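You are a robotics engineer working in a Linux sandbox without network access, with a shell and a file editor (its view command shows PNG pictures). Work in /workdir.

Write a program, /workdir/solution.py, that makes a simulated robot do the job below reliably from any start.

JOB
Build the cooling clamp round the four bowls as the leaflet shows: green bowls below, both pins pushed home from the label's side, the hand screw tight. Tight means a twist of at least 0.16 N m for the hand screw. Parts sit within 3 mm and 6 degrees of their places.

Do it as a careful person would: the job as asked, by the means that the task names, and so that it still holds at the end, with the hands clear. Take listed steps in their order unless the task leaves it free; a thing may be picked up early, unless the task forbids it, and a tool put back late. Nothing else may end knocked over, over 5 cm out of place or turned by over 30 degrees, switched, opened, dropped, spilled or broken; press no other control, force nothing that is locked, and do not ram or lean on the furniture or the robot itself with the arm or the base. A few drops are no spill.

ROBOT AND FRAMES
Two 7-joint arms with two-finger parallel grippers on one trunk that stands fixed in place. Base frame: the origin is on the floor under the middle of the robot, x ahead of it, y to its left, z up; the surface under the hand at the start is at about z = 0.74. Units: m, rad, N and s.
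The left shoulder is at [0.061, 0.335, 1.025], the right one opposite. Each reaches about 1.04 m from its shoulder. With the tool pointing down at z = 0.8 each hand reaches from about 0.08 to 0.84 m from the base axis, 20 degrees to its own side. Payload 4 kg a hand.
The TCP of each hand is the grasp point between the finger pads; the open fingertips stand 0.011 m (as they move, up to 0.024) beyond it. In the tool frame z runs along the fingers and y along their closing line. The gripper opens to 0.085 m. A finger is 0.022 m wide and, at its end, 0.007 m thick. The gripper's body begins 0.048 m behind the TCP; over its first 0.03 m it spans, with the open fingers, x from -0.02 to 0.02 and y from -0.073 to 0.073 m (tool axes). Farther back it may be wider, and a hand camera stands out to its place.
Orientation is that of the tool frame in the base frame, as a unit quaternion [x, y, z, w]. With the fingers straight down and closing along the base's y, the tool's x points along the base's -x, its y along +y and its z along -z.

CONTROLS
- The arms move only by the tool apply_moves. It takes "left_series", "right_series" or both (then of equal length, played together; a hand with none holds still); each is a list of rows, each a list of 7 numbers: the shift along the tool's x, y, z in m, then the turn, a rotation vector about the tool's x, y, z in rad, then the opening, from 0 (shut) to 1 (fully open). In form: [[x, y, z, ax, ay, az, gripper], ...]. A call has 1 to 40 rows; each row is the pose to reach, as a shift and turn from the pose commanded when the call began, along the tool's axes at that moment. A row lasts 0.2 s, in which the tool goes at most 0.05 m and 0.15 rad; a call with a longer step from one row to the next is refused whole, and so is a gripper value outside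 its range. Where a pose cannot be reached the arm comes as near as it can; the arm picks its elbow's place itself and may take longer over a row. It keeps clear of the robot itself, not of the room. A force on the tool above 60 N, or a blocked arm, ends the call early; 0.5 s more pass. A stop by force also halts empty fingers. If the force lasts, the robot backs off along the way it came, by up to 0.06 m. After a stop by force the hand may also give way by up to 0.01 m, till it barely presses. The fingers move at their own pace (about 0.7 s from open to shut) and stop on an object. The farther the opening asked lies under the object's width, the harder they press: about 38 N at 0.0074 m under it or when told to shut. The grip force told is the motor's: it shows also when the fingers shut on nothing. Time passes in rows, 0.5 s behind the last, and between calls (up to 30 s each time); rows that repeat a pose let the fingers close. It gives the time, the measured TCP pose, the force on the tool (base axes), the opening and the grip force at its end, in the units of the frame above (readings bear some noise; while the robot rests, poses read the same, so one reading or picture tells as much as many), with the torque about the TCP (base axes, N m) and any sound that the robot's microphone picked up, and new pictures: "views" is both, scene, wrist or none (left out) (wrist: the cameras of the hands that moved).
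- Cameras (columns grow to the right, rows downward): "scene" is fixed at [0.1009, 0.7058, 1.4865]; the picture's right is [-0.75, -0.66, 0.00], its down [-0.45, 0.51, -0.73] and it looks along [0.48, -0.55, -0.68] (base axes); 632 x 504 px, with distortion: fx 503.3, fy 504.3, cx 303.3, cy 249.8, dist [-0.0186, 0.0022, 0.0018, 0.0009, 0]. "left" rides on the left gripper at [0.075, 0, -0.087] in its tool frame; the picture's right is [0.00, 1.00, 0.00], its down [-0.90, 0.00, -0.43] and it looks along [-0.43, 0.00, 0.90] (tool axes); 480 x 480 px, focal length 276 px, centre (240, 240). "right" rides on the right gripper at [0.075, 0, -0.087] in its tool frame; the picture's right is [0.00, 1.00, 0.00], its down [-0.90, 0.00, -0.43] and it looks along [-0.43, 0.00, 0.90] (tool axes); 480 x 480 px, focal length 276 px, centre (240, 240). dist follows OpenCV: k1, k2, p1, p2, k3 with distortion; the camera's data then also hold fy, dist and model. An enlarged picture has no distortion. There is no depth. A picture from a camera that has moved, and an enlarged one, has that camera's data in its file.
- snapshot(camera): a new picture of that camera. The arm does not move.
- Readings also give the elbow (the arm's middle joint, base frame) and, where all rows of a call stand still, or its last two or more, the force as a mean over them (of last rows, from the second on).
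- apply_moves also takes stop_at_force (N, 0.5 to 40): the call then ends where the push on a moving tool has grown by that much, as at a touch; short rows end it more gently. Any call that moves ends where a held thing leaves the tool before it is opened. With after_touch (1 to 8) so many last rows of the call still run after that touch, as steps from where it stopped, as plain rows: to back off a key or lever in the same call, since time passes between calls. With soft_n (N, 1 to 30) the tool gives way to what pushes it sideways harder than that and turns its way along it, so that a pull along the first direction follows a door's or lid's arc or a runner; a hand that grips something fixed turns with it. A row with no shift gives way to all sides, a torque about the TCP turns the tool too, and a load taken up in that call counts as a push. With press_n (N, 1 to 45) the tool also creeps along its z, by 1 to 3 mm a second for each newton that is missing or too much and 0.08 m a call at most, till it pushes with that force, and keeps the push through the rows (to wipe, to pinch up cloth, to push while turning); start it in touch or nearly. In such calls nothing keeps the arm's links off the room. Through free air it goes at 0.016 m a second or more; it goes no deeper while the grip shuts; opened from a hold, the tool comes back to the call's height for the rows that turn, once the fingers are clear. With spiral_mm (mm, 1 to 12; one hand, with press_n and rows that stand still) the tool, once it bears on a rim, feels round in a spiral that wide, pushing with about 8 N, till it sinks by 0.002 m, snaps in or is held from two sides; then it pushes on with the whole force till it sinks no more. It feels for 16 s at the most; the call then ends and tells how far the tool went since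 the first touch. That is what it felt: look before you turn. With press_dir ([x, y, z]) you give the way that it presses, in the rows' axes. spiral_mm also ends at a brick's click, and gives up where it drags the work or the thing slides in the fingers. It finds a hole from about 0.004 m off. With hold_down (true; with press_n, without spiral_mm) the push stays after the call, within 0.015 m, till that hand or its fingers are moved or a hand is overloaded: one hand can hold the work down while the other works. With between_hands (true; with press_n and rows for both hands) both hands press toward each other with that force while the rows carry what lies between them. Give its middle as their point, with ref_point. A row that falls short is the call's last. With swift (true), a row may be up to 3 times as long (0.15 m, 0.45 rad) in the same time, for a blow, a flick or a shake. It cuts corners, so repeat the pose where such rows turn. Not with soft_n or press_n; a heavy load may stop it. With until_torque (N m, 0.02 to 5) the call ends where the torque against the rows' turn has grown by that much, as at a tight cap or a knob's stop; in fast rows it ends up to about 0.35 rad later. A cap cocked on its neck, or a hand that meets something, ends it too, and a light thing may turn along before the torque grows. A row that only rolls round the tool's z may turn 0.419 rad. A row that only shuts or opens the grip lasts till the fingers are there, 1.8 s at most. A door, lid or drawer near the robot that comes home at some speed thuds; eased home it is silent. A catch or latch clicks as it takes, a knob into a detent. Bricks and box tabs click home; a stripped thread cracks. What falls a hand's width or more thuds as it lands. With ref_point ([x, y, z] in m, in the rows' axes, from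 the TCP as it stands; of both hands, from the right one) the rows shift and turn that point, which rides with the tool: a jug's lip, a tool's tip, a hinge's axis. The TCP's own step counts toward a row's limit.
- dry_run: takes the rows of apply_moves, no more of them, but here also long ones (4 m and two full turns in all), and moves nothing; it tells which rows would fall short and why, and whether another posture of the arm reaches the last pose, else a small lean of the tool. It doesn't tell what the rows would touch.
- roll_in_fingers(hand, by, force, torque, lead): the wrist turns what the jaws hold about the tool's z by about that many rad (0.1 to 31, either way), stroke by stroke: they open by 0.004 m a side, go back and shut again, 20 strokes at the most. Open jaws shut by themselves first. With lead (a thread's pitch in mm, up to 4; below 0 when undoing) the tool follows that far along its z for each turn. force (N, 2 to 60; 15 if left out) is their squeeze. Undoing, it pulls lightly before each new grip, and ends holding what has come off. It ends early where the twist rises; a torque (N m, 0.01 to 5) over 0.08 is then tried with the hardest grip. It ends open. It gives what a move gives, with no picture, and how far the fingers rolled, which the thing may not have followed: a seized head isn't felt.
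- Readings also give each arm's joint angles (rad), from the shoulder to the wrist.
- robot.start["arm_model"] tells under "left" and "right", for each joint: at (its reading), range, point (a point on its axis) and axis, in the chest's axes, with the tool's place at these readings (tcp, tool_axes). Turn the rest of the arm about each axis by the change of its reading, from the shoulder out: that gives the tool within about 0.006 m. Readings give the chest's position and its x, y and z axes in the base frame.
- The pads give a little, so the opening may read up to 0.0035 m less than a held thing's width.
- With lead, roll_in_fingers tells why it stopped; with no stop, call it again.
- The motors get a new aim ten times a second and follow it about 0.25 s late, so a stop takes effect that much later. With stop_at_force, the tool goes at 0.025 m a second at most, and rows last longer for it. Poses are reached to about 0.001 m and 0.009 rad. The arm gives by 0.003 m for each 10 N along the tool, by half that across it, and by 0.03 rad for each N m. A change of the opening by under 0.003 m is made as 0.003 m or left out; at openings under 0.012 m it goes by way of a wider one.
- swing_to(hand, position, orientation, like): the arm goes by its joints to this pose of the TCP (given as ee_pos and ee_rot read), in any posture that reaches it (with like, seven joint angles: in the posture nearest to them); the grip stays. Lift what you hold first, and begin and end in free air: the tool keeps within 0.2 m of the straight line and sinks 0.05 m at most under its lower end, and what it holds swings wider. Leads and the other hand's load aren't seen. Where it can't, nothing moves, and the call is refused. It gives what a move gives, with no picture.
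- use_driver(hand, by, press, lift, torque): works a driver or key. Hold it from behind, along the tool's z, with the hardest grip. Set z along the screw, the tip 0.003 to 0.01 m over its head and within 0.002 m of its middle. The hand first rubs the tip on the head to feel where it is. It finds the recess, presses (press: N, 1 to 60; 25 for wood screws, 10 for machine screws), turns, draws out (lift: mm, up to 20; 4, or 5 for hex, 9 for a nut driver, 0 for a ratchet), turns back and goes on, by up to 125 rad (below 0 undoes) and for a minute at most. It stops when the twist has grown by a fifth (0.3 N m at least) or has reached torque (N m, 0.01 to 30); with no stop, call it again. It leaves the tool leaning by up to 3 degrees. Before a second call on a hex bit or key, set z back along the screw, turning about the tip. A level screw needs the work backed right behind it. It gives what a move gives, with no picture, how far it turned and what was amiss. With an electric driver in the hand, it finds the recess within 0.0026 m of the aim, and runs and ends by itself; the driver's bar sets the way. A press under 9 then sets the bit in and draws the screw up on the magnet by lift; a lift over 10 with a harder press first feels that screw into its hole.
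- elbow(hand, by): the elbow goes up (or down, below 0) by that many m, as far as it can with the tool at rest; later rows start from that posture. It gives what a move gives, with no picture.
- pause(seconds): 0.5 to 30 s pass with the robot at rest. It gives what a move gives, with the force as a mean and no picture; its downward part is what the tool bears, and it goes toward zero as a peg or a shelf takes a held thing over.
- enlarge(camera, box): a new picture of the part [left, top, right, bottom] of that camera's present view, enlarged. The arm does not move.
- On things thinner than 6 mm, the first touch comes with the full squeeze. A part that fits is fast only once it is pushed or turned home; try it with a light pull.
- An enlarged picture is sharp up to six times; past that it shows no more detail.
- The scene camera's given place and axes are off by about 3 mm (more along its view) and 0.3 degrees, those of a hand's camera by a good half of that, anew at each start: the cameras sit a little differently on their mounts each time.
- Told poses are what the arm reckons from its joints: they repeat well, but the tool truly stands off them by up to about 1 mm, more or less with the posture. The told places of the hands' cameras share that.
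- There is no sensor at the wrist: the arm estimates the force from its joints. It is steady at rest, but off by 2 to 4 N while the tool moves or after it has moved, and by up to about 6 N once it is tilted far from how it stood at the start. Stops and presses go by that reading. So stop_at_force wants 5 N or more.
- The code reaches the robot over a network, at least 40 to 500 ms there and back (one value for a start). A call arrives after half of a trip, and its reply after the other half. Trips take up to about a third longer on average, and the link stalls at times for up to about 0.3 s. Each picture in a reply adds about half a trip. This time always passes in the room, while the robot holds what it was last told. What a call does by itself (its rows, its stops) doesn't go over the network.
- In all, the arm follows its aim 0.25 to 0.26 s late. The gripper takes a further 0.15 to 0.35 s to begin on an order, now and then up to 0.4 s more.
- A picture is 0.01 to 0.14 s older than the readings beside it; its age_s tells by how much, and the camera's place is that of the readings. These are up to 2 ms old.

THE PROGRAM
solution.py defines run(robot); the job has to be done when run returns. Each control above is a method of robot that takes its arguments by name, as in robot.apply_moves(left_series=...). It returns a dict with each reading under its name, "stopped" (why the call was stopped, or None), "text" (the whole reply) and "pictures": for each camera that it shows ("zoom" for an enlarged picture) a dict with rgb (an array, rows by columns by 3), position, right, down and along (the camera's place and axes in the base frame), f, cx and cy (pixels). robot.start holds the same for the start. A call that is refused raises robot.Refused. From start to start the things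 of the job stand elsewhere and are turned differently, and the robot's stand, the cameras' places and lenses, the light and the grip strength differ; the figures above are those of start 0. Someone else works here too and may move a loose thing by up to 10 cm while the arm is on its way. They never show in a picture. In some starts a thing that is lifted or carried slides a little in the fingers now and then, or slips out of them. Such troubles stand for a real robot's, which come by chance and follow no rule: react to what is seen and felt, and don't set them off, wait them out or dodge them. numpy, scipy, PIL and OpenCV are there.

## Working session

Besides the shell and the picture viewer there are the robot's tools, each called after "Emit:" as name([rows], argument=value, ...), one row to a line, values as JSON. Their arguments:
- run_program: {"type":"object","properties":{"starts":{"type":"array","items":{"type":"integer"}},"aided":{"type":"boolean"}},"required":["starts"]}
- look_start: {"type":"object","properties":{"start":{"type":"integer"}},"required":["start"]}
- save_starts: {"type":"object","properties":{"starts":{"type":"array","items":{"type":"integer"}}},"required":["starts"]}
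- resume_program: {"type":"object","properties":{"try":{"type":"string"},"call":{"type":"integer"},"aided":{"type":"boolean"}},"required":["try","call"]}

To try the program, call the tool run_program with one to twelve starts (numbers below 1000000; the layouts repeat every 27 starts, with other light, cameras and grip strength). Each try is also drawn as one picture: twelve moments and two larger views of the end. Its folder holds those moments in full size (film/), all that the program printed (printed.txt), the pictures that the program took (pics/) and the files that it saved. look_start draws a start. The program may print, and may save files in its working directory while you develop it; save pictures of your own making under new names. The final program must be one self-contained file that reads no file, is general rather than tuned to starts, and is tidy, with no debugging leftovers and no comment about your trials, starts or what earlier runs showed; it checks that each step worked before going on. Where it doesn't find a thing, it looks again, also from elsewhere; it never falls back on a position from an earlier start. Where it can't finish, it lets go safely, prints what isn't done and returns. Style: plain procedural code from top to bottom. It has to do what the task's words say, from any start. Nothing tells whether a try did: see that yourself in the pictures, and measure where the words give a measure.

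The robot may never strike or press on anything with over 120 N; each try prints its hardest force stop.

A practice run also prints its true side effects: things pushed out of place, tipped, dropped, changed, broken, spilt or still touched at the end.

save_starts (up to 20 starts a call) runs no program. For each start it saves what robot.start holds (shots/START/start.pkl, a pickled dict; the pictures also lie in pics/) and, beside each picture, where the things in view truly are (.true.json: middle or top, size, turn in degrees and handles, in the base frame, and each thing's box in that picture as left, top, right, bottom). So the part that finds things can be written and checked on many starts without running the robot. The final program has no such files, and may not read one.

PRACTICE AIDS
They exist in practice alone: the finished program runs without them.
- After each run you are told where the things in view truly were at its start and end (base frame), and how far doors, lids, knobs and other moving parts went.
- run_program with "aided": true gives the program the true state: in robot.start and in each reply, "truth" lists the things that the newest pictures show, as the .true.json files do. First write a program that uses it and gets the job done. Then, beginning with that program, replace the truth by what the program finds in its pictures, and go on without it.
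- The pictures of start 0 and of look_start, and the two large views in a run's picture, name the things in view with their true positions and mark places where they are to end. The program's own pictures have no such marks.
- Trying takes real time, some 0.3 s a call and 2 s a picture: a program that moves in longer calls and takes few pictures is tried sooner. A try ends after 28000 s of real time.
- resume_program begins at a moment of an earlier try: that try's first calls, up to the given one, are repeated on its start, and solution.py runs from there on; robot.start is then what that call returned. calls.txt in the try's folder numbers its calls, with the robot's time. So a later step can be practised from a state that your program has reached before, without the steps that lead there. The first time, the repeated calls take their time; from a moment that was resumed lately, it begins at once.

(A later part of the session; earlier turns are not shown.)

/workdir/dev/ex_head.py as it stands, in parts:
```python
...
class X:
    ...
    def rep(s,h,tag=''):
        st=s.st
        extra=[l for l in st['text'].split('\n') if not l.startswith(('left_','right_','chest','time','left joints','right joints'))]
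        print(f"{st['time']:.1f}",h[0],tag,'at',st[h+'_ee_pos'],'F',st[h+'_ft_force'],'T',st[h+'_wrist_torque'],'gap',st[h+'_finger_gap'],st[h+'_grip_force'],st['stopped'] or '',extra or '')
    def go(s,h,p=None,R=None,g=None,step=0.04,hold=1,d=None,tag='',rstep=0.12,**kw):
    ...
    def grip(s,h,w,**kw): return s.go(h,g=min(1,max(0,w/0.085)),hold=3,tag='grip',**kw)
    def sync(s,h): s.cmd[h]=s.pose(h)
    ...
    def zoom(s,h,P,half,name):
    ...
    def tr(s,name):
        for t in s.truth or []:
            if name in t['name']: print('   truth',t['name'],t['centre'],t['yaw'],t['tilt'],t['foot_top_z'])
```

View /tmp/a.png

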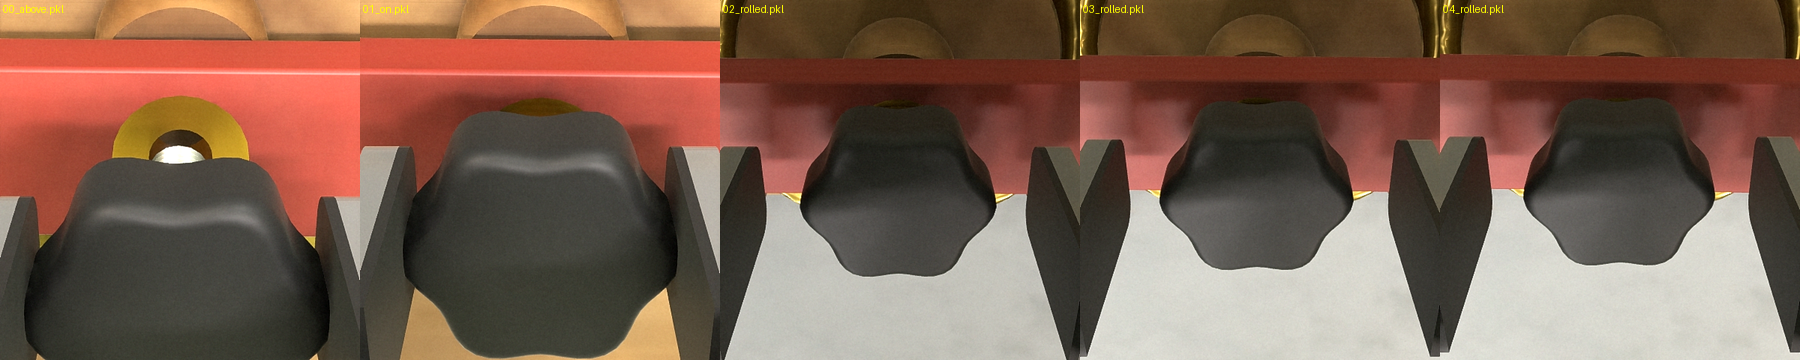

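```bash
cd /workdir; cat dev/ex_head.py - > solution.py <<'E'
def run(robot):
    x=X(robot); y0=0.03; h='right'
    C=np.array([0.551,y0,0])
    for k in range(3):
        x.st=robot.roll_in_fingers(hand=h,by=25,force=25,lead=1.5,torque=0.24);x.rep(h,'roll');x.sync(h);print(x.st['right_joint angles'],x.st['right_ee_rot'])
        x.zoom(h,C+[0,0,0.875],0.04,'rolled');x.tr('screw');x.tr('bowl');x.tr('former');x.tr('yoke')
        if x.st['stopped']: break
    x.g[h]=0.65
    x.go(h,R=x.cmd[h][1]*Rot.from_rotvec([0,0,-1.047]))
    x.grip(h,0)
    for k in range(8):
        x.go(h,R=x.cmd[h][1]*Rot.from_rotvec([0,0,0.03]),rstep=0.01,hold=3);print(x.st['right_mean force'])
        if abs(x.st['right_wrist_torque'][2])>0.4: break
    x.zoom(h,C+[0,0,0.875],0.04,'rolled');x.tr('screw')
    x.grip(h,0.06)
    x.go(h,d=[0,0,0.1])
E
```

```text
(no output)
```

Emit:
resume_program(try="013_start0", call=250, aided=true)

```text
start 0: the program ran to its end; ended at 770 s after 13 calls; force stops 0; side effects: none; picture: runs/014_start0/film.png
truly, at the start (base frame, m): guide rod middle [0.735, -0.145, 0.789], turned -90.0 degrees; guide rod middle [0.735, -0.2, 0.789], turned -90.0 degrees; guide rod middle [0.735, -0.255, 0.789], turned -90.0 degrees; guide rod middle [0.735, -0.31, 0.789], turned -90.0 degrees; green foil bowl middle [0.733, 0.433, 0.769], turned -118.0 degrees; green foil bowl middle [0.486, 0.25, 0.769], turned 102.0 degrees; gold foil bowl middle [0.702, 0.247, 0.769], turned -90.0 degrees; gold foil bowl middle [0.504, 0.447, 0.769], turned 123.0 degrees; wooden former middle [0.625, -0.22, 0.78], turned -90.0 degrees; yoke bar middle [0.71, 0.03, 0.759], turned -90.0 degrees; locking pin middle [0.519, -0.155, 0.767], turned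 -90.0 degrees; locking pin middle [0.519, -0.22, 0.767], turned -90.0 degrees; hand screw middle [0.505, -0.3, 0.777], turned 90.0 degrees; clamp base middle [0.545, 0.03, 0.815], turned -90.0 degrees; clamp parts board middle [0.62, 0.03, 0.759], turned -90.0 degrees
truly, at the end (base frame, m): guide rod middle [0.603, 0.081, 0.799], turned -89.0 degrees; guide rod middle [0.602, -0.022, 0.799], turned -91.0 degrees; guide rod middle [0.5, 0.082, 0.799], turned -90.0 degrees; guide rod middle [0.499, -0.021, 0.799], turned -90.0 degrees; green foil bowl middle [0.55, 0.03, 0.783], turned -124.0 degrees; green foil bowl middle [0.55, 0.03, 0.779], turned 59.0 degrees; gold foil bowl middle [0.55, 0.03, 0.787], turned -87.0 degrees; gold foil bowl middle [0.55, 0.03, 0.792], turned -157.0 degrees; wooden former middle [0.548, 0.029, 0.808], turned -91.0 degrees; yoke bar middle [0.551, 0.03, 0.851], turned -91.0 degrees; locking pin middle [0.552, 0.132, 0.862], turned -91.0 degrees; locking pin middle [0.55, -0.072, 0.862], turned -91.0 degrees; hand screw middle [0.551, 0.03, 0.857], turned 90.0 degrees; clamp base middle [0.551, 0.03, 0.815], turned -90.0 degrees; clamp parts board middle [0.621, 0.03, 0.759], turned -90.0 degrees; cooling clamp leaflet middle [0.89, 0.03, 0.873], turned -90.0 degrees
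-0.344, 0.939, 0.003, -0.003]
   truth hand screw [0.551, 0.029, 0.858] -49.0 0 [0.837, 0.879]
   truth green foil bowl [0.55, 0.03, 0.783] -124.0 0 [0.766, 0.8]
   truth green foil bowl [0.55, 0.03, 0.779] 59.0 0 [0.762, 0.796]
   truth gold foil bowl [0.55, 0.03, 0.788] -86.0 1 [0.77, 0.805]
   truth gold foil bowl [0.55, 0.03, 0.793] -157.0 0 [0.775, 0.81]
   truth wooden former [0.548, 0.029, 0.808] -91.0 0 [0.779, 0.836]
   truth yoke bar [0.551, 0.029, 0.851] -91.0 0 [0.844, 0.858]
750.6 r roll at [0.5511, 0.0306, 0.8906] F [-0.4, -0.6, -1.1] T [0.17, -0.05, -0.12] gap 0.0577 0.1 the twist at the wrist rose to the torque asked for ['fingers rolled: 3.368', 'strokes: 4', 'stopped: the twist at the wrist rose to the torque asked for']
[0.611, 0.848, -0.026, 1.059, 0.002, 1.244, -0.557] [0.999, 0.036, -0.008, -0.005]
   truth hand screw [0.551, 0.03, 0.857] 95.0 0 [0.836, 0.878]
   truth green foil bowl [0.55, 0.03, 0.783] -124.0 0 [0.766, 0.8]
   truth green foil bowl [0.55, 0.03, 0.779] 59.0 0 [0.762, 0.796]
   truth gold foil bowl [0.55, 0.03, 0.787] -87.0 0 [0.77, 0.805]
   truth gold foil bowl [0.55, 0.03, 0.793] -157.0 0 [0.775, 0.81]
   truth wooden former [0.548, 0.029, 0.808] -91.0 0 [0.779, 0.836]
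   truth yoke bar [0.551, 0.03, 0.851] -90.0 0 [0.844, 0.858]
754.0 r  err [-0.3 -0.1 -0.4] [-2. -2. -5.] at [0.5508, 0.0305, 0.8902] F [-0.3, 2.1, 0.1] T [-0.17, -0.01, -0.01] gap 0.0543 0.1  
756.1 r grip err [ 0.1 -0.2  0.1] [-2. -2. -2.] at [0.5512, 0.0304, 0.8907] F [-0.2, 0.8, -1.2] T [-0.01, -0.07, -0.16] gap 0.0392 37.1  
758.4 r  err [-0.1 -0.1  0.1] [-1. -2. 12.] at [0.551, 0.0305, 0.8907] F [-1.3, -0.4, 0.6] T [0.14, -0.2, 0.3] gap 0.0392 37.0  
[-1.33, -0.44, 0.62]
760.4 r  err [-0.1 -0.1  0.1] [-1. -2. 12.] at [0.551, 0.0305, 0.8907] F [-1.4, 0.2, 0.4] T [0.06, -0.17, 0.27] gap 0.0392 37.1  
[-1.39, 0.25, 0.32]
762.7 r  err [-0.2 -0.1  0.1] [-1. -3.  7.] at [0.5509, 0.0305, 0.8907] F [-2.1, 0.7, -1.8] T [0.01, -0.25, 0.27] gap 0.0392 37.1  
[-1.98, 0.48, -1.63]
765.0 r  err [-0.2 -0.1  0.1] [-1. -3. 20.] at [0.5509, 0.0305, 0.8907] F [-1.2, -1.5, -1.8] T [0.31, -0.12, 0.63] gap 0.0392 37.3  
[-1.26, -1.47, -1.65]
   truth hand screw [0.551, 0.03, 0.857] 90.0 0 [0.836, 0.878]
767.9 r grip err [-0.2 -0.1  0.2] [-1. -3.  3.] at [0.5509, 0.0305, 0.8908] F [0.0, 1.7, -1.0] T [-0.12, 0.12, -0.03] gap 0.0605 0.1  
769.7 r  err [-0.2  0.3  0.3] [ 0. -4.  3.] at [0.5509, 0.0309, 0.9909] F [-1.4, 1.1, -0.8] T [-0.06, -0.19, -0.1] gap 0.0605 0.1
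```

```bash
cd /workdir/runs/014_start0; cat printed.txt | cut -c1-450 | head -45; ls; tail -4 calls.txt
```

```text
711.0 r roll at [0.5514, 0.0297, 0.8902] F [0.7, 1.9, -2.0] T [-0.21, 0.16, -0.09] gap 0.058 0.0  ['fingers rolled: 15.01', 'strokes: 6']
[0.869, 0.878, 0.552, 1.086, -0.442, 1.292, -2.803] [-0.344, 0.939, 0.003, -0.003]
   truth hand screw [0.551, 0.029, 0.858] -49.0 0 [0.837, 0.879]
   truth green foil bowl [0.55, 0.03, 0.783] -124.0 0 [0.766, 0.8]
   truth green foil bowl [0.55, 0.03, 0.779] 59.0 0 [0.762, 0.796]
   truth gold foil bowl [0.55, 0.03, 0.788] -86.0 1 [0.77, 0.805]
   truth gold foil bowl [0.55, 0.03, 0.793] -157.0 0 [0.775, 0.81]
   truth wooden former [0.548, 0.029, 0.808] -91.0 0 [0.779, 0.836]
   truth yoke bar [0.551, 0.029, 0.851] -91.0 0 [0.844, 0.858]
750.6 r roll at [0.5511, 0.0306, 0.8906] F [-0.4, -0.6, -1.1] T [0.17, -0.05, -0.12] gap 0.0577 0.1 the twist at the wrist rose to the torque asked for ['fingers rolled: 3.368', 'strokes: 4', 'stopped: the twist at the wrist rose to the torque asked for']
[0.611, 0.848, -0.026, 1.059, 0.002, 1.244, -0.557] [0.999, 0.036, -0.008, -0.005]
   truth hand screw [0.551, 0.03, 0.857] 95.0 0 [0.836, 0.878]
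   truth green foil bowl [0.55, 0.03, 0.783] -124.0 0 [0.766, 0.8]
   truth green foil bowl [0.55, 0.03, 0.779] 59.0 0 [0.762, 0.796]
   truth gold foil bowl [0.55, 0.03, 0.787] -87.0 0 [0.77, 0.805]
   truth gold foil bowl [0.55, 0.03, 0.793] -157.0 0 [0.775, 0.81]
   truth wooden former [0.548, 0.029, 0.808] -91.0 0 [0.779, 0.836]
   truth yoke bar [0.551, 0.03, 0.851] -90.0 0 [0.844, 0.858]
754.0 r  err [-0.3 -0.1 -0.4] [-2. -2. -5.] at [0.5508, 0.0305, 0.8902] F [-0.3, 2.1, 0.1] T [-0.17, -0.01, -0.01] gap 0.0543 0.1  
756.1 r grip err [ 0.1 -0.2  0.1] [-2. -2. -2.] at [0.5512, 0.0304, 0.8907] F [-0.2, 0.8, -1.2] T [-0.01, -0.07, -0.16] gap 0.0392 37.1  
758.4 r  err [-0.1 -0.1  0.1] [-1. -2. 12.] at [0.551, 0.0305, 0.8907] F [-1.3, -0.4, 0.6] T [0.14, -0.2, 0.3] gap 0.0392 37.0  
[-1.33, -0.44, 0.62]
760.4 r  err [-0.1 -0.1  0.1] [-1. -2. 12.] at [0.551, 0.0305, 0.8907] F [-1.4, 0.2, 0.4] T [0.06, -0.17, 0.27] gap 0.0392 37.1  
[-1.39, 0.25, 0.32]
762.7 r  err [-0.2 -0.1  0.1] [-1. -3.  7.] at [0.5509, 0.0305, 0.8907] F [-2.1, 0.7, -1.8] T [0.01, -0.25, 0.27] gap 0.0392 37.1  
[-1.98, 0.48, -1.63]
765.0 r  err [-0.2 -0.1  0.1] [-1. -3. 20.] at [0.5509, 0.0305, 0.8907] F [-1.2, -1.5, -1.8] T [0.31, -0.12, 0.63] gap 0.0392 37.3  
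[-1.26, -1.47, -1.65]
   truth hand screw [0.551, 0.03, 0.857] 90.0 0 [0.836, 0.878]
767.9 r grip err [-0.2 -0.1  0.2] [-1. -3.  3.] at [0.5509, 0.0305, 0.8908] F [0.0, 1.7, -1.0] T [-0.12, 0.12, -0.03] gap 0.0605 0.1  
769.7 r  err [-0.2  0.3  0.3] [ 0. -4.  3.] at [0.5509, 0.0309, 0.9909] F [-1.4, 1.1, -0.8] T [-0.06, -0.19, -0.1] gap 0.0605 0.1  
00_rolled.pkl
01_rolled.pkl
02_rolled.pkl
calls.txt
film
film.png
pics
printed.txt
solution.py
260 765.0 s apply_moves
261 765.4 s enlarge
262 767.9 s apply_moves
263 769.7 s apply_moves
```

```bash
cd /workdir; ls; ls dev runs; cat dev/ex_head.py; cat dev/geo.py; cat dev/show.py
```

```text
dev
mont.py
pics
runs
shots
solution.py
start0
summ.py
dev:
ex_head.py
geo.py
show.py

runs:
003_start0
004_start0
005_start0
006_start0
007_start0
008_start0
009_start0
010_start0
011_start0
012_start0
013_start0
014_start0
import numpy as np, pickle
from scipy.spatial.transform import Rotation as Rot
from PIL import Image
np.set_printoptions(precision=4,suppress=True,linewidth=200)
def look_R(yaw=0, pitch=0, roll=0):
    return Rot.from_euler('z',yaw,degrees=True)*Rot.from_euler('y',-pitch,degrees=True)*Rot.from_euler('x',roll,degrees=True)*Rot.from_quat([0,1,0,0])
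CAM=np.array([0.075,0,-0.087]); CAMDIR=np.array([-0.43,0,0.903])
class X:
    def __init__(s,robot):
        s.r=robot; s.st=dict(robot.start); s.n=0
        s.g={h:min(1,s.st[h+'_finger_gap']/0.085) if s.st[h+'_grip_force']<2 else 0. for h in ['left','right']}
        s.cmd={h:s.pose(h) for h in s.g}
    def pose(s,h): return np.array(s.st[h+'_ee_pos']),Rot.from_quat(s.st[h+'_ee_rot'])
    def rep(s,h,tag=''):
        st=s.st
        extra=[l for l in st['text'].split('\n') if not l.startswith(('left_','right_','chest','time','left joints','right joints'))]
        print(f"{st['time']:.1f}",h[0],tag,'at',st[h+'_ee_pos'],'F',st[h+'_ft_force'],'T',st[h+'_wrist_torque'],'gap',st[h+'_finger_gap'],st[h+'_grip_force'],st['stopped'] or '',extra or '')
    def go(s,h,p=None,R=None,g=None,step=0.04,hold=1,d=None,tag='',rstep=0.12,**kw):
        p0,R0=s.cmd[h]
        if R is None: R=R0
        if p is None: p=p0
        if d is not None: p=p+np.array(d)
        p=np.array(p,float)
        if g is None: g=s.g[h]
        s.g[h]=g
        d=R0.inv().apply(p-p0); a=(R0.inv()*R).as_rotvec()
        n=int(max(np.linalg.norm(d)/step,np.linalg.norm(a)/rstep))+1
        rows=[[*(d*i/n),*(a*i/n),g] for i in range(1,n+1)]
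        rows+=[rows[-1]]*hold
        if 'press_dir' in kw: kw['press_dir']=list(R0.inv().apply(kw['press_dir']))
        s.st=s.r.apply_moves(**{h+'_series':rows},**kw)
        pm,Rm=s.pose(h)
        if s.st['stopped'] or 'press_n' in kw or 'soft_n' in kw or np.linalg.norm(pm-p)>0.012: s.cmd[h]=(pm,Rm)
        else: s.cmd[h]=(p,R)
        s.rep(h,f"{tag} err {np.round((pm-p)*1000,1)} {np.round((Rm*R.inv()).as_rotvec()*1000)}")
        return s.st
    def grip(s,h,w,**kw): return s.go(h,g=min(1,max(0,w/0.085)),hold=3,tag='grip',**kw)
    def sync(s,h): s.cmd[h]=s.pose(h)
    def aim(s,h,P,yaw,pitch,dist,off=0):
        R=look_R(yaw,pitch)
        v=Rot.from_euler('y',off,degrees=True).apply(CAMDIR)
        p=np.array(P)-R.apply(v)*dist-R.apply(CAM)
        return s.go(h,p,R)
    def zoom(s,h,P,half,name):
        if h=='scene':
            c=s.r.start['pictures']['scene'] if 'scene' in s.r.start.get('pictures',{}) else None
            if c is None: c=dict(position=np.array([0.1009,0.7058,1.4865]),right=np.array([-0.7496,-0.6619,0.0]),down=np.array([-0.453,0.5131,-0.7291]),along=np.array([0.4826,-0.5465,-0.6845]),f=503.3,cx=303.3,cy=249.8)
            q=np.array(P)-c['position'];z=q@c['along'];u=c['cx']+c['f']*(q@c['right'])/z;v=c['cy']+c['f']*(q@c['down'])/z;hp=max(40,c['f']*half/z)
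        else:
            p,R=s.pose(h)
            q=R.inv().apply(np.array(P)-p)-CAM
            z=q@CAMDIR; u=240+276*q[1]/z; v=240+276*(q@np.array([-0.903,0,-0.43]))/z
            hp=max(40,276*half/z); hp=min(hp,240)
            u=np.clip(u,hp,480-hp);v=np.clip(v,hp,480-hp)
        r=s.r.enlarge(camera=h,box=[int(u-hp),int(v-hp),int(u-hp)+int(2*hp),int(v-hp)+int(2*hp)])
        pic=dict(r['pictures']['zoom'])
        for k in ['left','right']: pic[k+'_ee']=(r.get(k+'_ee_pos'),r.get(k+'_ee_rot'))
        pickle.dump(pic,open(f'{s.n:02d}_{name}.pkl','wb')); s.n+=1
        s.truth=r.get('truth')
        return pic
    def tr(s,name):
        for t in s.truth or []:
            if name in t['name']: print('   truth',t['name'],t['centre'],t['yaw'],t['tilt'],t['foot_top_z'])
import pickle,numpy as np,json
from PIL import Image
def L(f):
    if f.endswith('.pkl'): return pickle.load(open(f,'rb'))
    d=json.load(open(f[:-4]+'.json')); d={k:np.array(v) if isinstance(v,list) else v for k,v in d.items()}
    d['rgb']=np.array(Image.open(f).convert('RGB')); return d
def ray(p,u,v):
    d=p['along']+p['right']*(u-p['cx'])/p['f']+p['down']*(v-p['cy'])/p.get('fy',p['f']); return d/np.linalg.norm(d)
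def hit(p,u,v,val,ax=2):
    d=ray(p,u,v); return p['position']+d*(val-p['position'][ax])/d[ax]
def tri(*obs):
    A=np.zeros((3,3));b=np.zeros(3)
    for p,u,v in obs:
        d=ray(p,u,v);M=np.eye(3)-np.outer(d,d);A+=M;b+=M@p['position']
    return np.linalg.solve(A,b)
def proj(p,P):
    q=np.asarray(P)-p['position'];z=q@p['along']
    return np.stack([p['cx']+p['f']*(q@p['right'])/z,p['cy']+p.get('fy',p['f'])*(q@p['down'])/z],-1)
np.set_printoptions(precision=4,suppress=True,linewidth=160)
import sys,pickle,glob,os,numpy as np
from PIL import Image,ImageDraw
def show(files,out='/tmp/a.png',cols=3,sz=480,gain=1.0):
    rows=(len(files)+cols-1)//cols
    im=Image.new('RGB',(cols*sz,rows*sz))
    for i,f in enumerate(files):
        a=pickle.load(open(f,'rb'))['rgb'] if f.endswith('pkl') else np.array(Image.open(f).convert('RGB'))
        a=np.clip(a*gain,0,255).astype(np.uint8)
        t=Image.fromarray(a); k=sz/max(t.size); t=t.resize((int(t.size[0]*k),int(t.size[1]*k)),Image.LANCZOS)
        ImageDraw.Draw(t).text((3,3),os.path.basename(f),fill=(255,255,0))
        im.paste(t,(sz*(i%cols),sz*(i//cols)))
    im.save(out)
if __name__=='__main__':
    show(sys.argv[5:],sys.argv[1],int(sys.argv[2]),int(sys.argv[3]),float(sys.argv[4]))
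```

```bash
cd /workdir; cat shots/0/pics/000_scene.true.json | head -c 6000; echo; cat shots/0/pics/000_left.json; python3 -c "
import pickle
s=pickle.load(open('shots/0/start.pkl','rb'))
for k,v in s.items():
    print(k, type(v), (str(v)[:300] if k not in('pictures',) else list(v['left'].keys())))
"
```

```text
{"time_s": 0.0, "things": [{"name": "guide rod", "centre": [0.735, -0.145, 0.789], "size": [0.01, 0.01, 0.075], "yaw": -90.0, "tilt": 0, "foot_top_z": [0.752, 0.827], "box": [336, 149, 341, 169]}, {"name": "guide rod", "centre": [0.735, -0.2, 0.789], "size": [0.01, 0.01, 0.075], "yaw": -90.0, "tilt": 0, "foot_top_z": [0.752, 0.827], "box": [350, 140, 355, 160]}, {"name": "guide rod", "centre": [0.735, -0.255, 0.789], "size": [0.01, 0.01, 0.075], "yaw": -90.0, "tilt": 0, "foot_top_z": [0.752, 0.827]}, {"name": "guide rod", "centre": [0.735, -0.31, 0.789], "size": [0.01, 0.01, 0.075], "yaw": -90.0, "tilt": 0, "foot_top_z": [0.752, 0.827]}, {"name": "green foil bowl", "centre": [0.733, 0.433, 0.769], "size": [0.133, 0.133, 0.034], "yaw": -118.0, "tilt": 0, "foot_top_z": [0.752, 0.786], "box": [112, 271, 184, 325]}, {"name": "green foil bowl", "centre": [0.486, 0.25, 0.769], "size": [0.133, 0.133, 0.034], "yaw": 102.0, "tilt": 0, "foot_top_z": [0.752, 0.786], "box": [276, 280, 348, 336]}, {"name": "gold foil bowl", "centre": [0.702, 0.247, 0.769], "size": [0.133, 0.133, 0.034], "yaw": -90.0, "tilt": 0, "foot_top_z": [0.752, 0.786], "box": [199, 230, 264, 276]}, {"name": "gold foil bowl", "centre": [0.504, 0.447, 0.769], "size": [0.133, 0.133, 0.034], "yaw": 123.0, "tilt": 0, "foot_top_z": [0.752, 0.786], "box": [184, 337, 265, 408]}, {"name": "wooden former", "centre": [0.625, -0.22, 0.78], "size": [0.104, 0.104, 0.056], "yaw": -90.0, "tilt": 0, "foot_top_z": [0.752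, 0.808], "box": [378, 156, 413, 186]}, {"name": "yoke bar", "centre": [0.71, 0.03, 0.759], "size": [0.24, 0.032, 0.014], "yaw": -90.0, "tilt": 0, "foot_top_z": [0.752, 0.766], "box": [258, 182, 337, 241]}, {"name": "locking pin", "centre": [0.519, -0.155, 0.767], "size": [0.013, 0.068, 0.013], "yaw": -90.0, "tilt": 0, "foot_top_z": [0.761, 0.773], "box": [401, 197, 428, 212]}, {"name": "locking pin", "centre": [0.519, -0.22, 0.767], "size": [0.013, 0.068, 0.013], "yaw": -90.0, "tilt": 0, "foot_top_z": [0.761, 0.773], "box": [416, 184, 442, 198]}, {"name": "hand screw", "centre": [0.505, -0.3, 0.777], "size": [0.04, 0.04, 0.042], "yaw": 90.0, "tilt": 0, "foot_top_z": [0.756, 0.798], "box": [443, 163, 461, 177]}, {"name": "clamp base", "centre": [0.545, 0.03, 0.815], "size": [0.244, 0.144, 0.126], "yaw": -90.0, "tilt": 0, "foot_top_z": [0.752, 0.878], "box": [295, 172, 415, 291]}, {"name": "clamp parts board", "centre": [0.62, 0.03, 0.759], "size": [0.9, 0.33, 0.038], "yaw": -90.0, "tilt": 0, "foot_top_z": [0.74, 0.778], "box": [130, 139, 489, 415]}]}
{"position": [0.3688, 0.1142, 1.1277], "right": [-0.0008, 1.0, -0.0007], "down": [0.9025, 0.001, 0.4308], "along": [0.4308, -0.0002, -0.9025], "f": 276.2, "cx": 240.0, "cy": 240.0, "age_s": 0.103}stopped <class 'NoneType'> None
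text <class 'str'> time: 0.0
left_ee_pos: [0.4451, 0.1157, 1.0408]
left_ee_rot: [0.0, 1.0, 0.0, 0.0]
left_ft_force: [0.0, 0.0, 0.0]
left_wrist_torque: [0.0, 0.0, 0.0]
left_finger_gap: 0.0851
left_grip_force: 0.0
left_joint angles: [0.122, 0.382, -0.562, 1.464, 0.206, 1.354, 2.445]
left_elbow: [0.2131, 0.3179, 1.4159]

time <class 'float'> 0.0
left_ee_pos <class 'list'> [0.4451, 0.1157, 1.0408]
left_ee_rot <class 'list'> [0.0, 1.0, 0.0, 0.0]
left_ft_force <class 'list'> [0.0, 0.0, 0.0]
left_wrist_torque <class 'list'> [0.0, 0.0, 0.0]
left_finger_gap <class 'float'> 0.0851
left_grip_force <class 'float'> 0.0
left_joint angles <class 'list'> [0.122, 0.382, -0.562, 1.464, 0.206, 1.354, 2.445]
left_elbow <class 'list'> [0.2131, 0.3179, 1.4159]
right_ee_pos <class 'list'> [0.4791, -0.256, 1.017]
right_ee_rot <class 'list'> [-0.001, 1.0, 0.0, 0.001]
right_ft_force <class 'list'> [0.0, 0.0, 0.0]
right_wrist_torque <class 'list'> [0.0, 0.0, 0.0]
right_finger_gap <class 'float'> 0.0851
right_grip_force <class 'float'> 0.0
right_joint angles <class 'list'> [-0.571, 0.583, -1.225, 1.56, 0.555, 1.389, 2.442]
right_elbow <class 'list'> [0.2461, -0.461, 1.379]
chest position <class 'list'> [-0.0001, 0.0, 1.0248]
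chest axes <class 'list'> [[1.0, 0.0004, 0.0], [-0.0004, 1.0, 0.0], [0.0, 0.0, 1.0]]
pictures <class 'dict'> ['position', 'right', 'down', 'along', 'f', 'cx', 'cy', 'age_s', 'rgb']
arm_model <class 'dict'> {'left': {'at': [0.12235, 0.38205, -0.56235, 1.46346, 0.20543, 1.3542, 2.44521], 'range': [[-3.05433, 3.05433], [-2.19911, 2.19911], [-3.05433, 3.05433], [0.03491, 2.53073], [-3.05433, 3.05433], [-2.04204, 2.04204], [-3.05433, 3.05433]], 'point': [[0.06, 0.33, -0.1284], [0.0607, 0.3353, 0.0], [0.139
```

```bash
cd /workdir; python3 dev/show.py /tmp/a.png 3 480 1.0 shots/0/pics/000_{scene,left,right}.png shots/8/pics/000_{scene,left,right}.png shots/17/pics/000_{scene,left,right}.png; ls runs/004_start0 runs/006_start0 runs/007_start0 runs/009_start0 runs/012_start0 runs/013_start0 | head -150
```

```text
runs/004_start0:
base_front.pkl
base_top.pkl
base_topL.pkl
base_topR.pkl
bowl_side.pkl
bowl_top.pkl
calls.txt
film
film.png
former_side.pkl
former_top.pkl
leaf0.pkl
leaf1.pkl
leaf2.pkl
leaf3.pkl
leaf4.pkl
leaf7.pkl
pics
pin_front.pkl
pin_side.pkl
pin_top.pkl
postL_front.pkl
postR_side.pkl
printed.txt
rod_side.pkl
rod_top.pkl
screw_side.pkl
screw_top.pkl
sock_front.pkl
solution.py
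yoke_end.pkl
yoke_mid.pkl
yoke_top.pkl

runs/006_start0:
00_done.pkl
01_held30.pkl
02_held30.pkl
03_down30.pkl
04_held45.pkl
05_held45.pkl
06_down45.pkl
07_held15.pkl
08_held15.pkl
09_down15.pkl
10_held0.pkl
11_held0.pkl
12_down0.pkl
calls.txt
film
film.png
pics
printed.txt
solution.py

runs/007_start0:
00_held0.pkl
01_above0.pkl
02_rel0.pkl
03_out0.pkl
04_held1.pkl
05_above1.pkl
06_rel1.pkl
07_out1.pkl
08_held2.pkl
09_above2.pkl
10_rel2.pkl
11_out2.pkl
12_held3.pkl
13_above3.pkl
14_rel3.pkl
15_out3.pkl
calls.txt
film
film.png
pics
printed.txt
solution.py

runs/009_start0:
00_pre.pkl
01_held.pkl
02_above.pkl
03_down.pkl
04_done.pkl
05_hole.pkl
calls.txt
film
film.png
pics
printed.txt
solution.py

runs/012_start0:
00_before.pkl
01_scene.pkl
02_in.pkl
03_in.pkl
04_out.pkl
05_before.pkl
06_scene.pkl
07_in.pkl
08_in.pkl
09_out.pkl
10_held.pkl
11_above.pkl
12_on.pkl
calls.txt
film
film.png
pics
printed.txt
solution.py

runs/013_start0:
00_above.pkl
01_on.pkl
02_rolled.pkl
03_rolled.pkl
04_rolled.pkl
calls.txt
film
film.png
pics
printed.txt
solution.py
```

View /tmp/a.png

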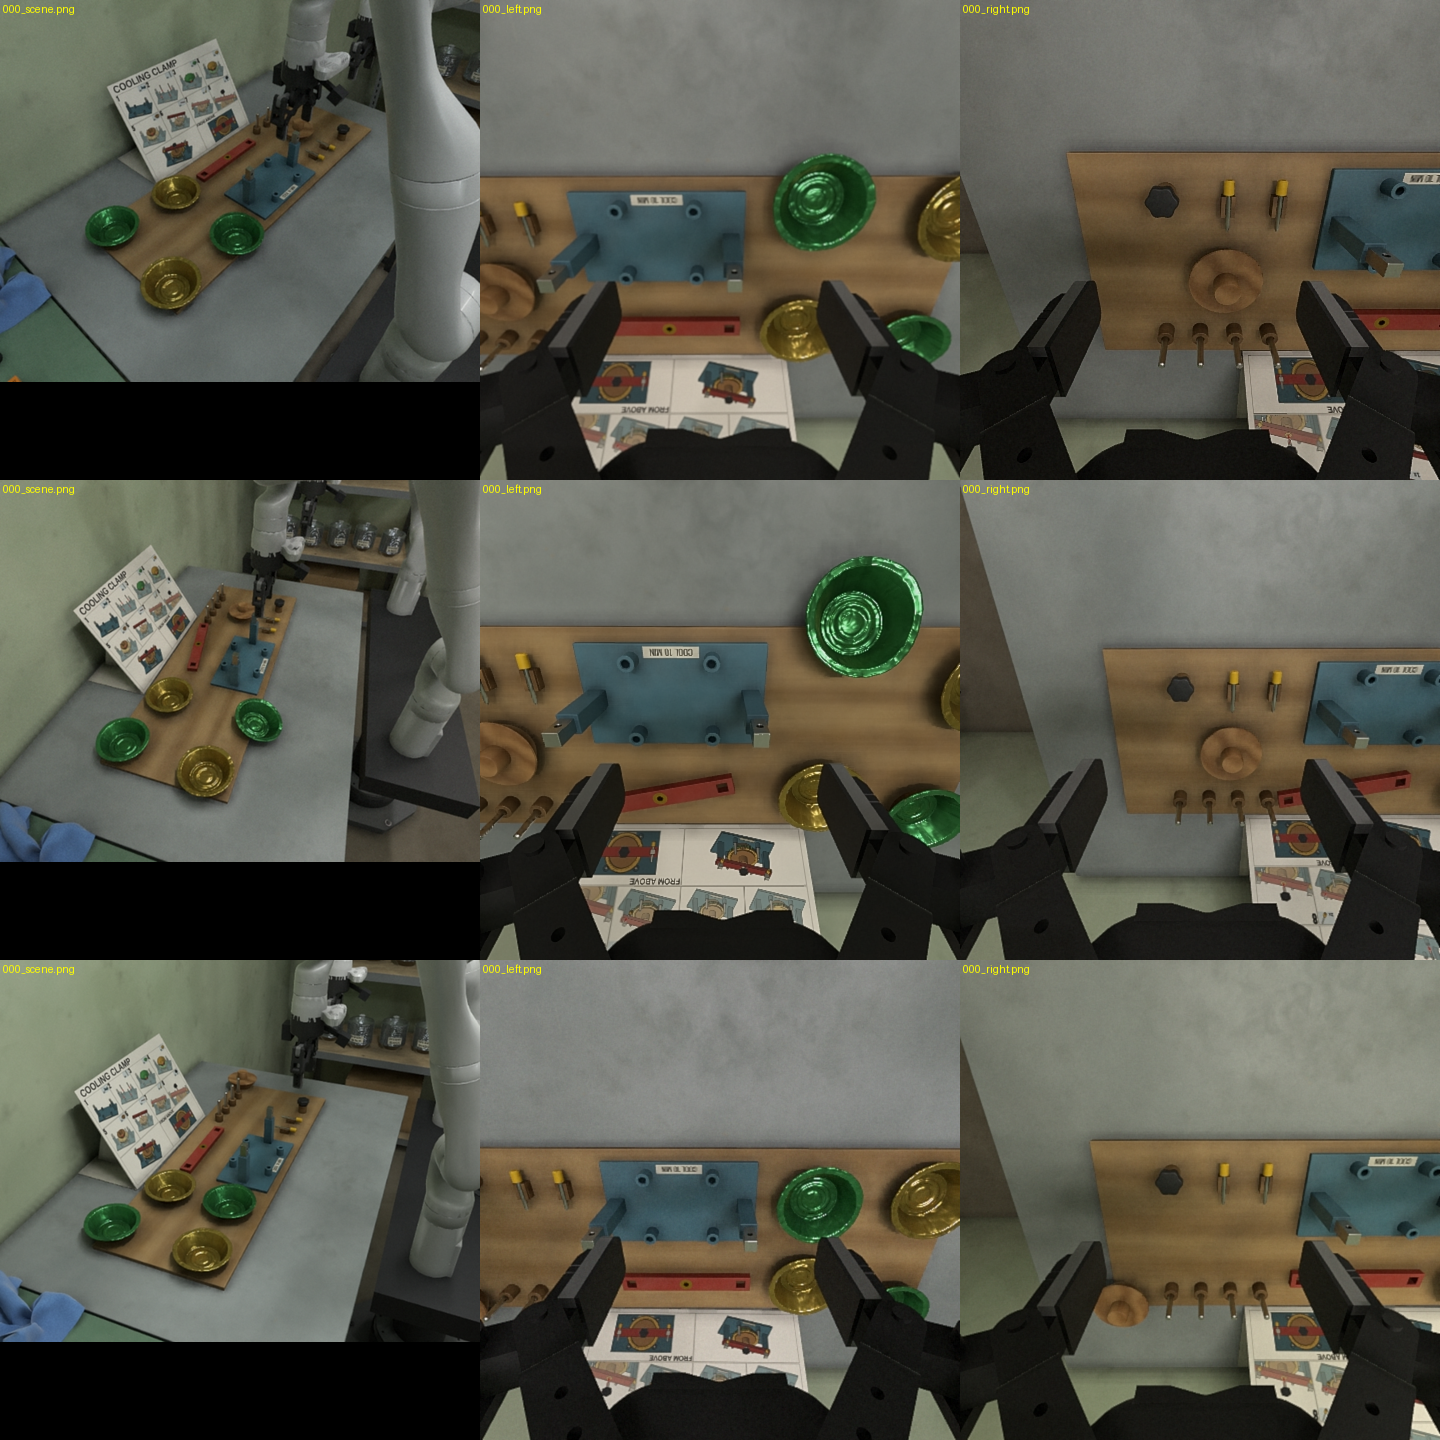

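```bash
cd /workdir; python3 dev/show.py /tmp/a.png 4 400 1.3 runs/004_start0/{base_top,base_front,base_topL,postL_front,rod_top,rod_side,pin_top,pin_side,screw_top,screw_side,former_top,former_side,yoke_top,yoke_mid,bowl_top,bowl_side}.pkl; python3 dev/show.py /tmp/b.png 4 400 1.3 runs/006_start0/{01_held30,02_held30,03_down30,10_held0}.pkl runs/007_start0/{00_held0,01_above0,13_above3,15_out3}.pkl runs/009_start0/{01_held,02_above,04_done,05_hole}.pkl runs/012_start0/{00_before,02_in,10_held,11_above}.pkl
```

```text
(no output)
```

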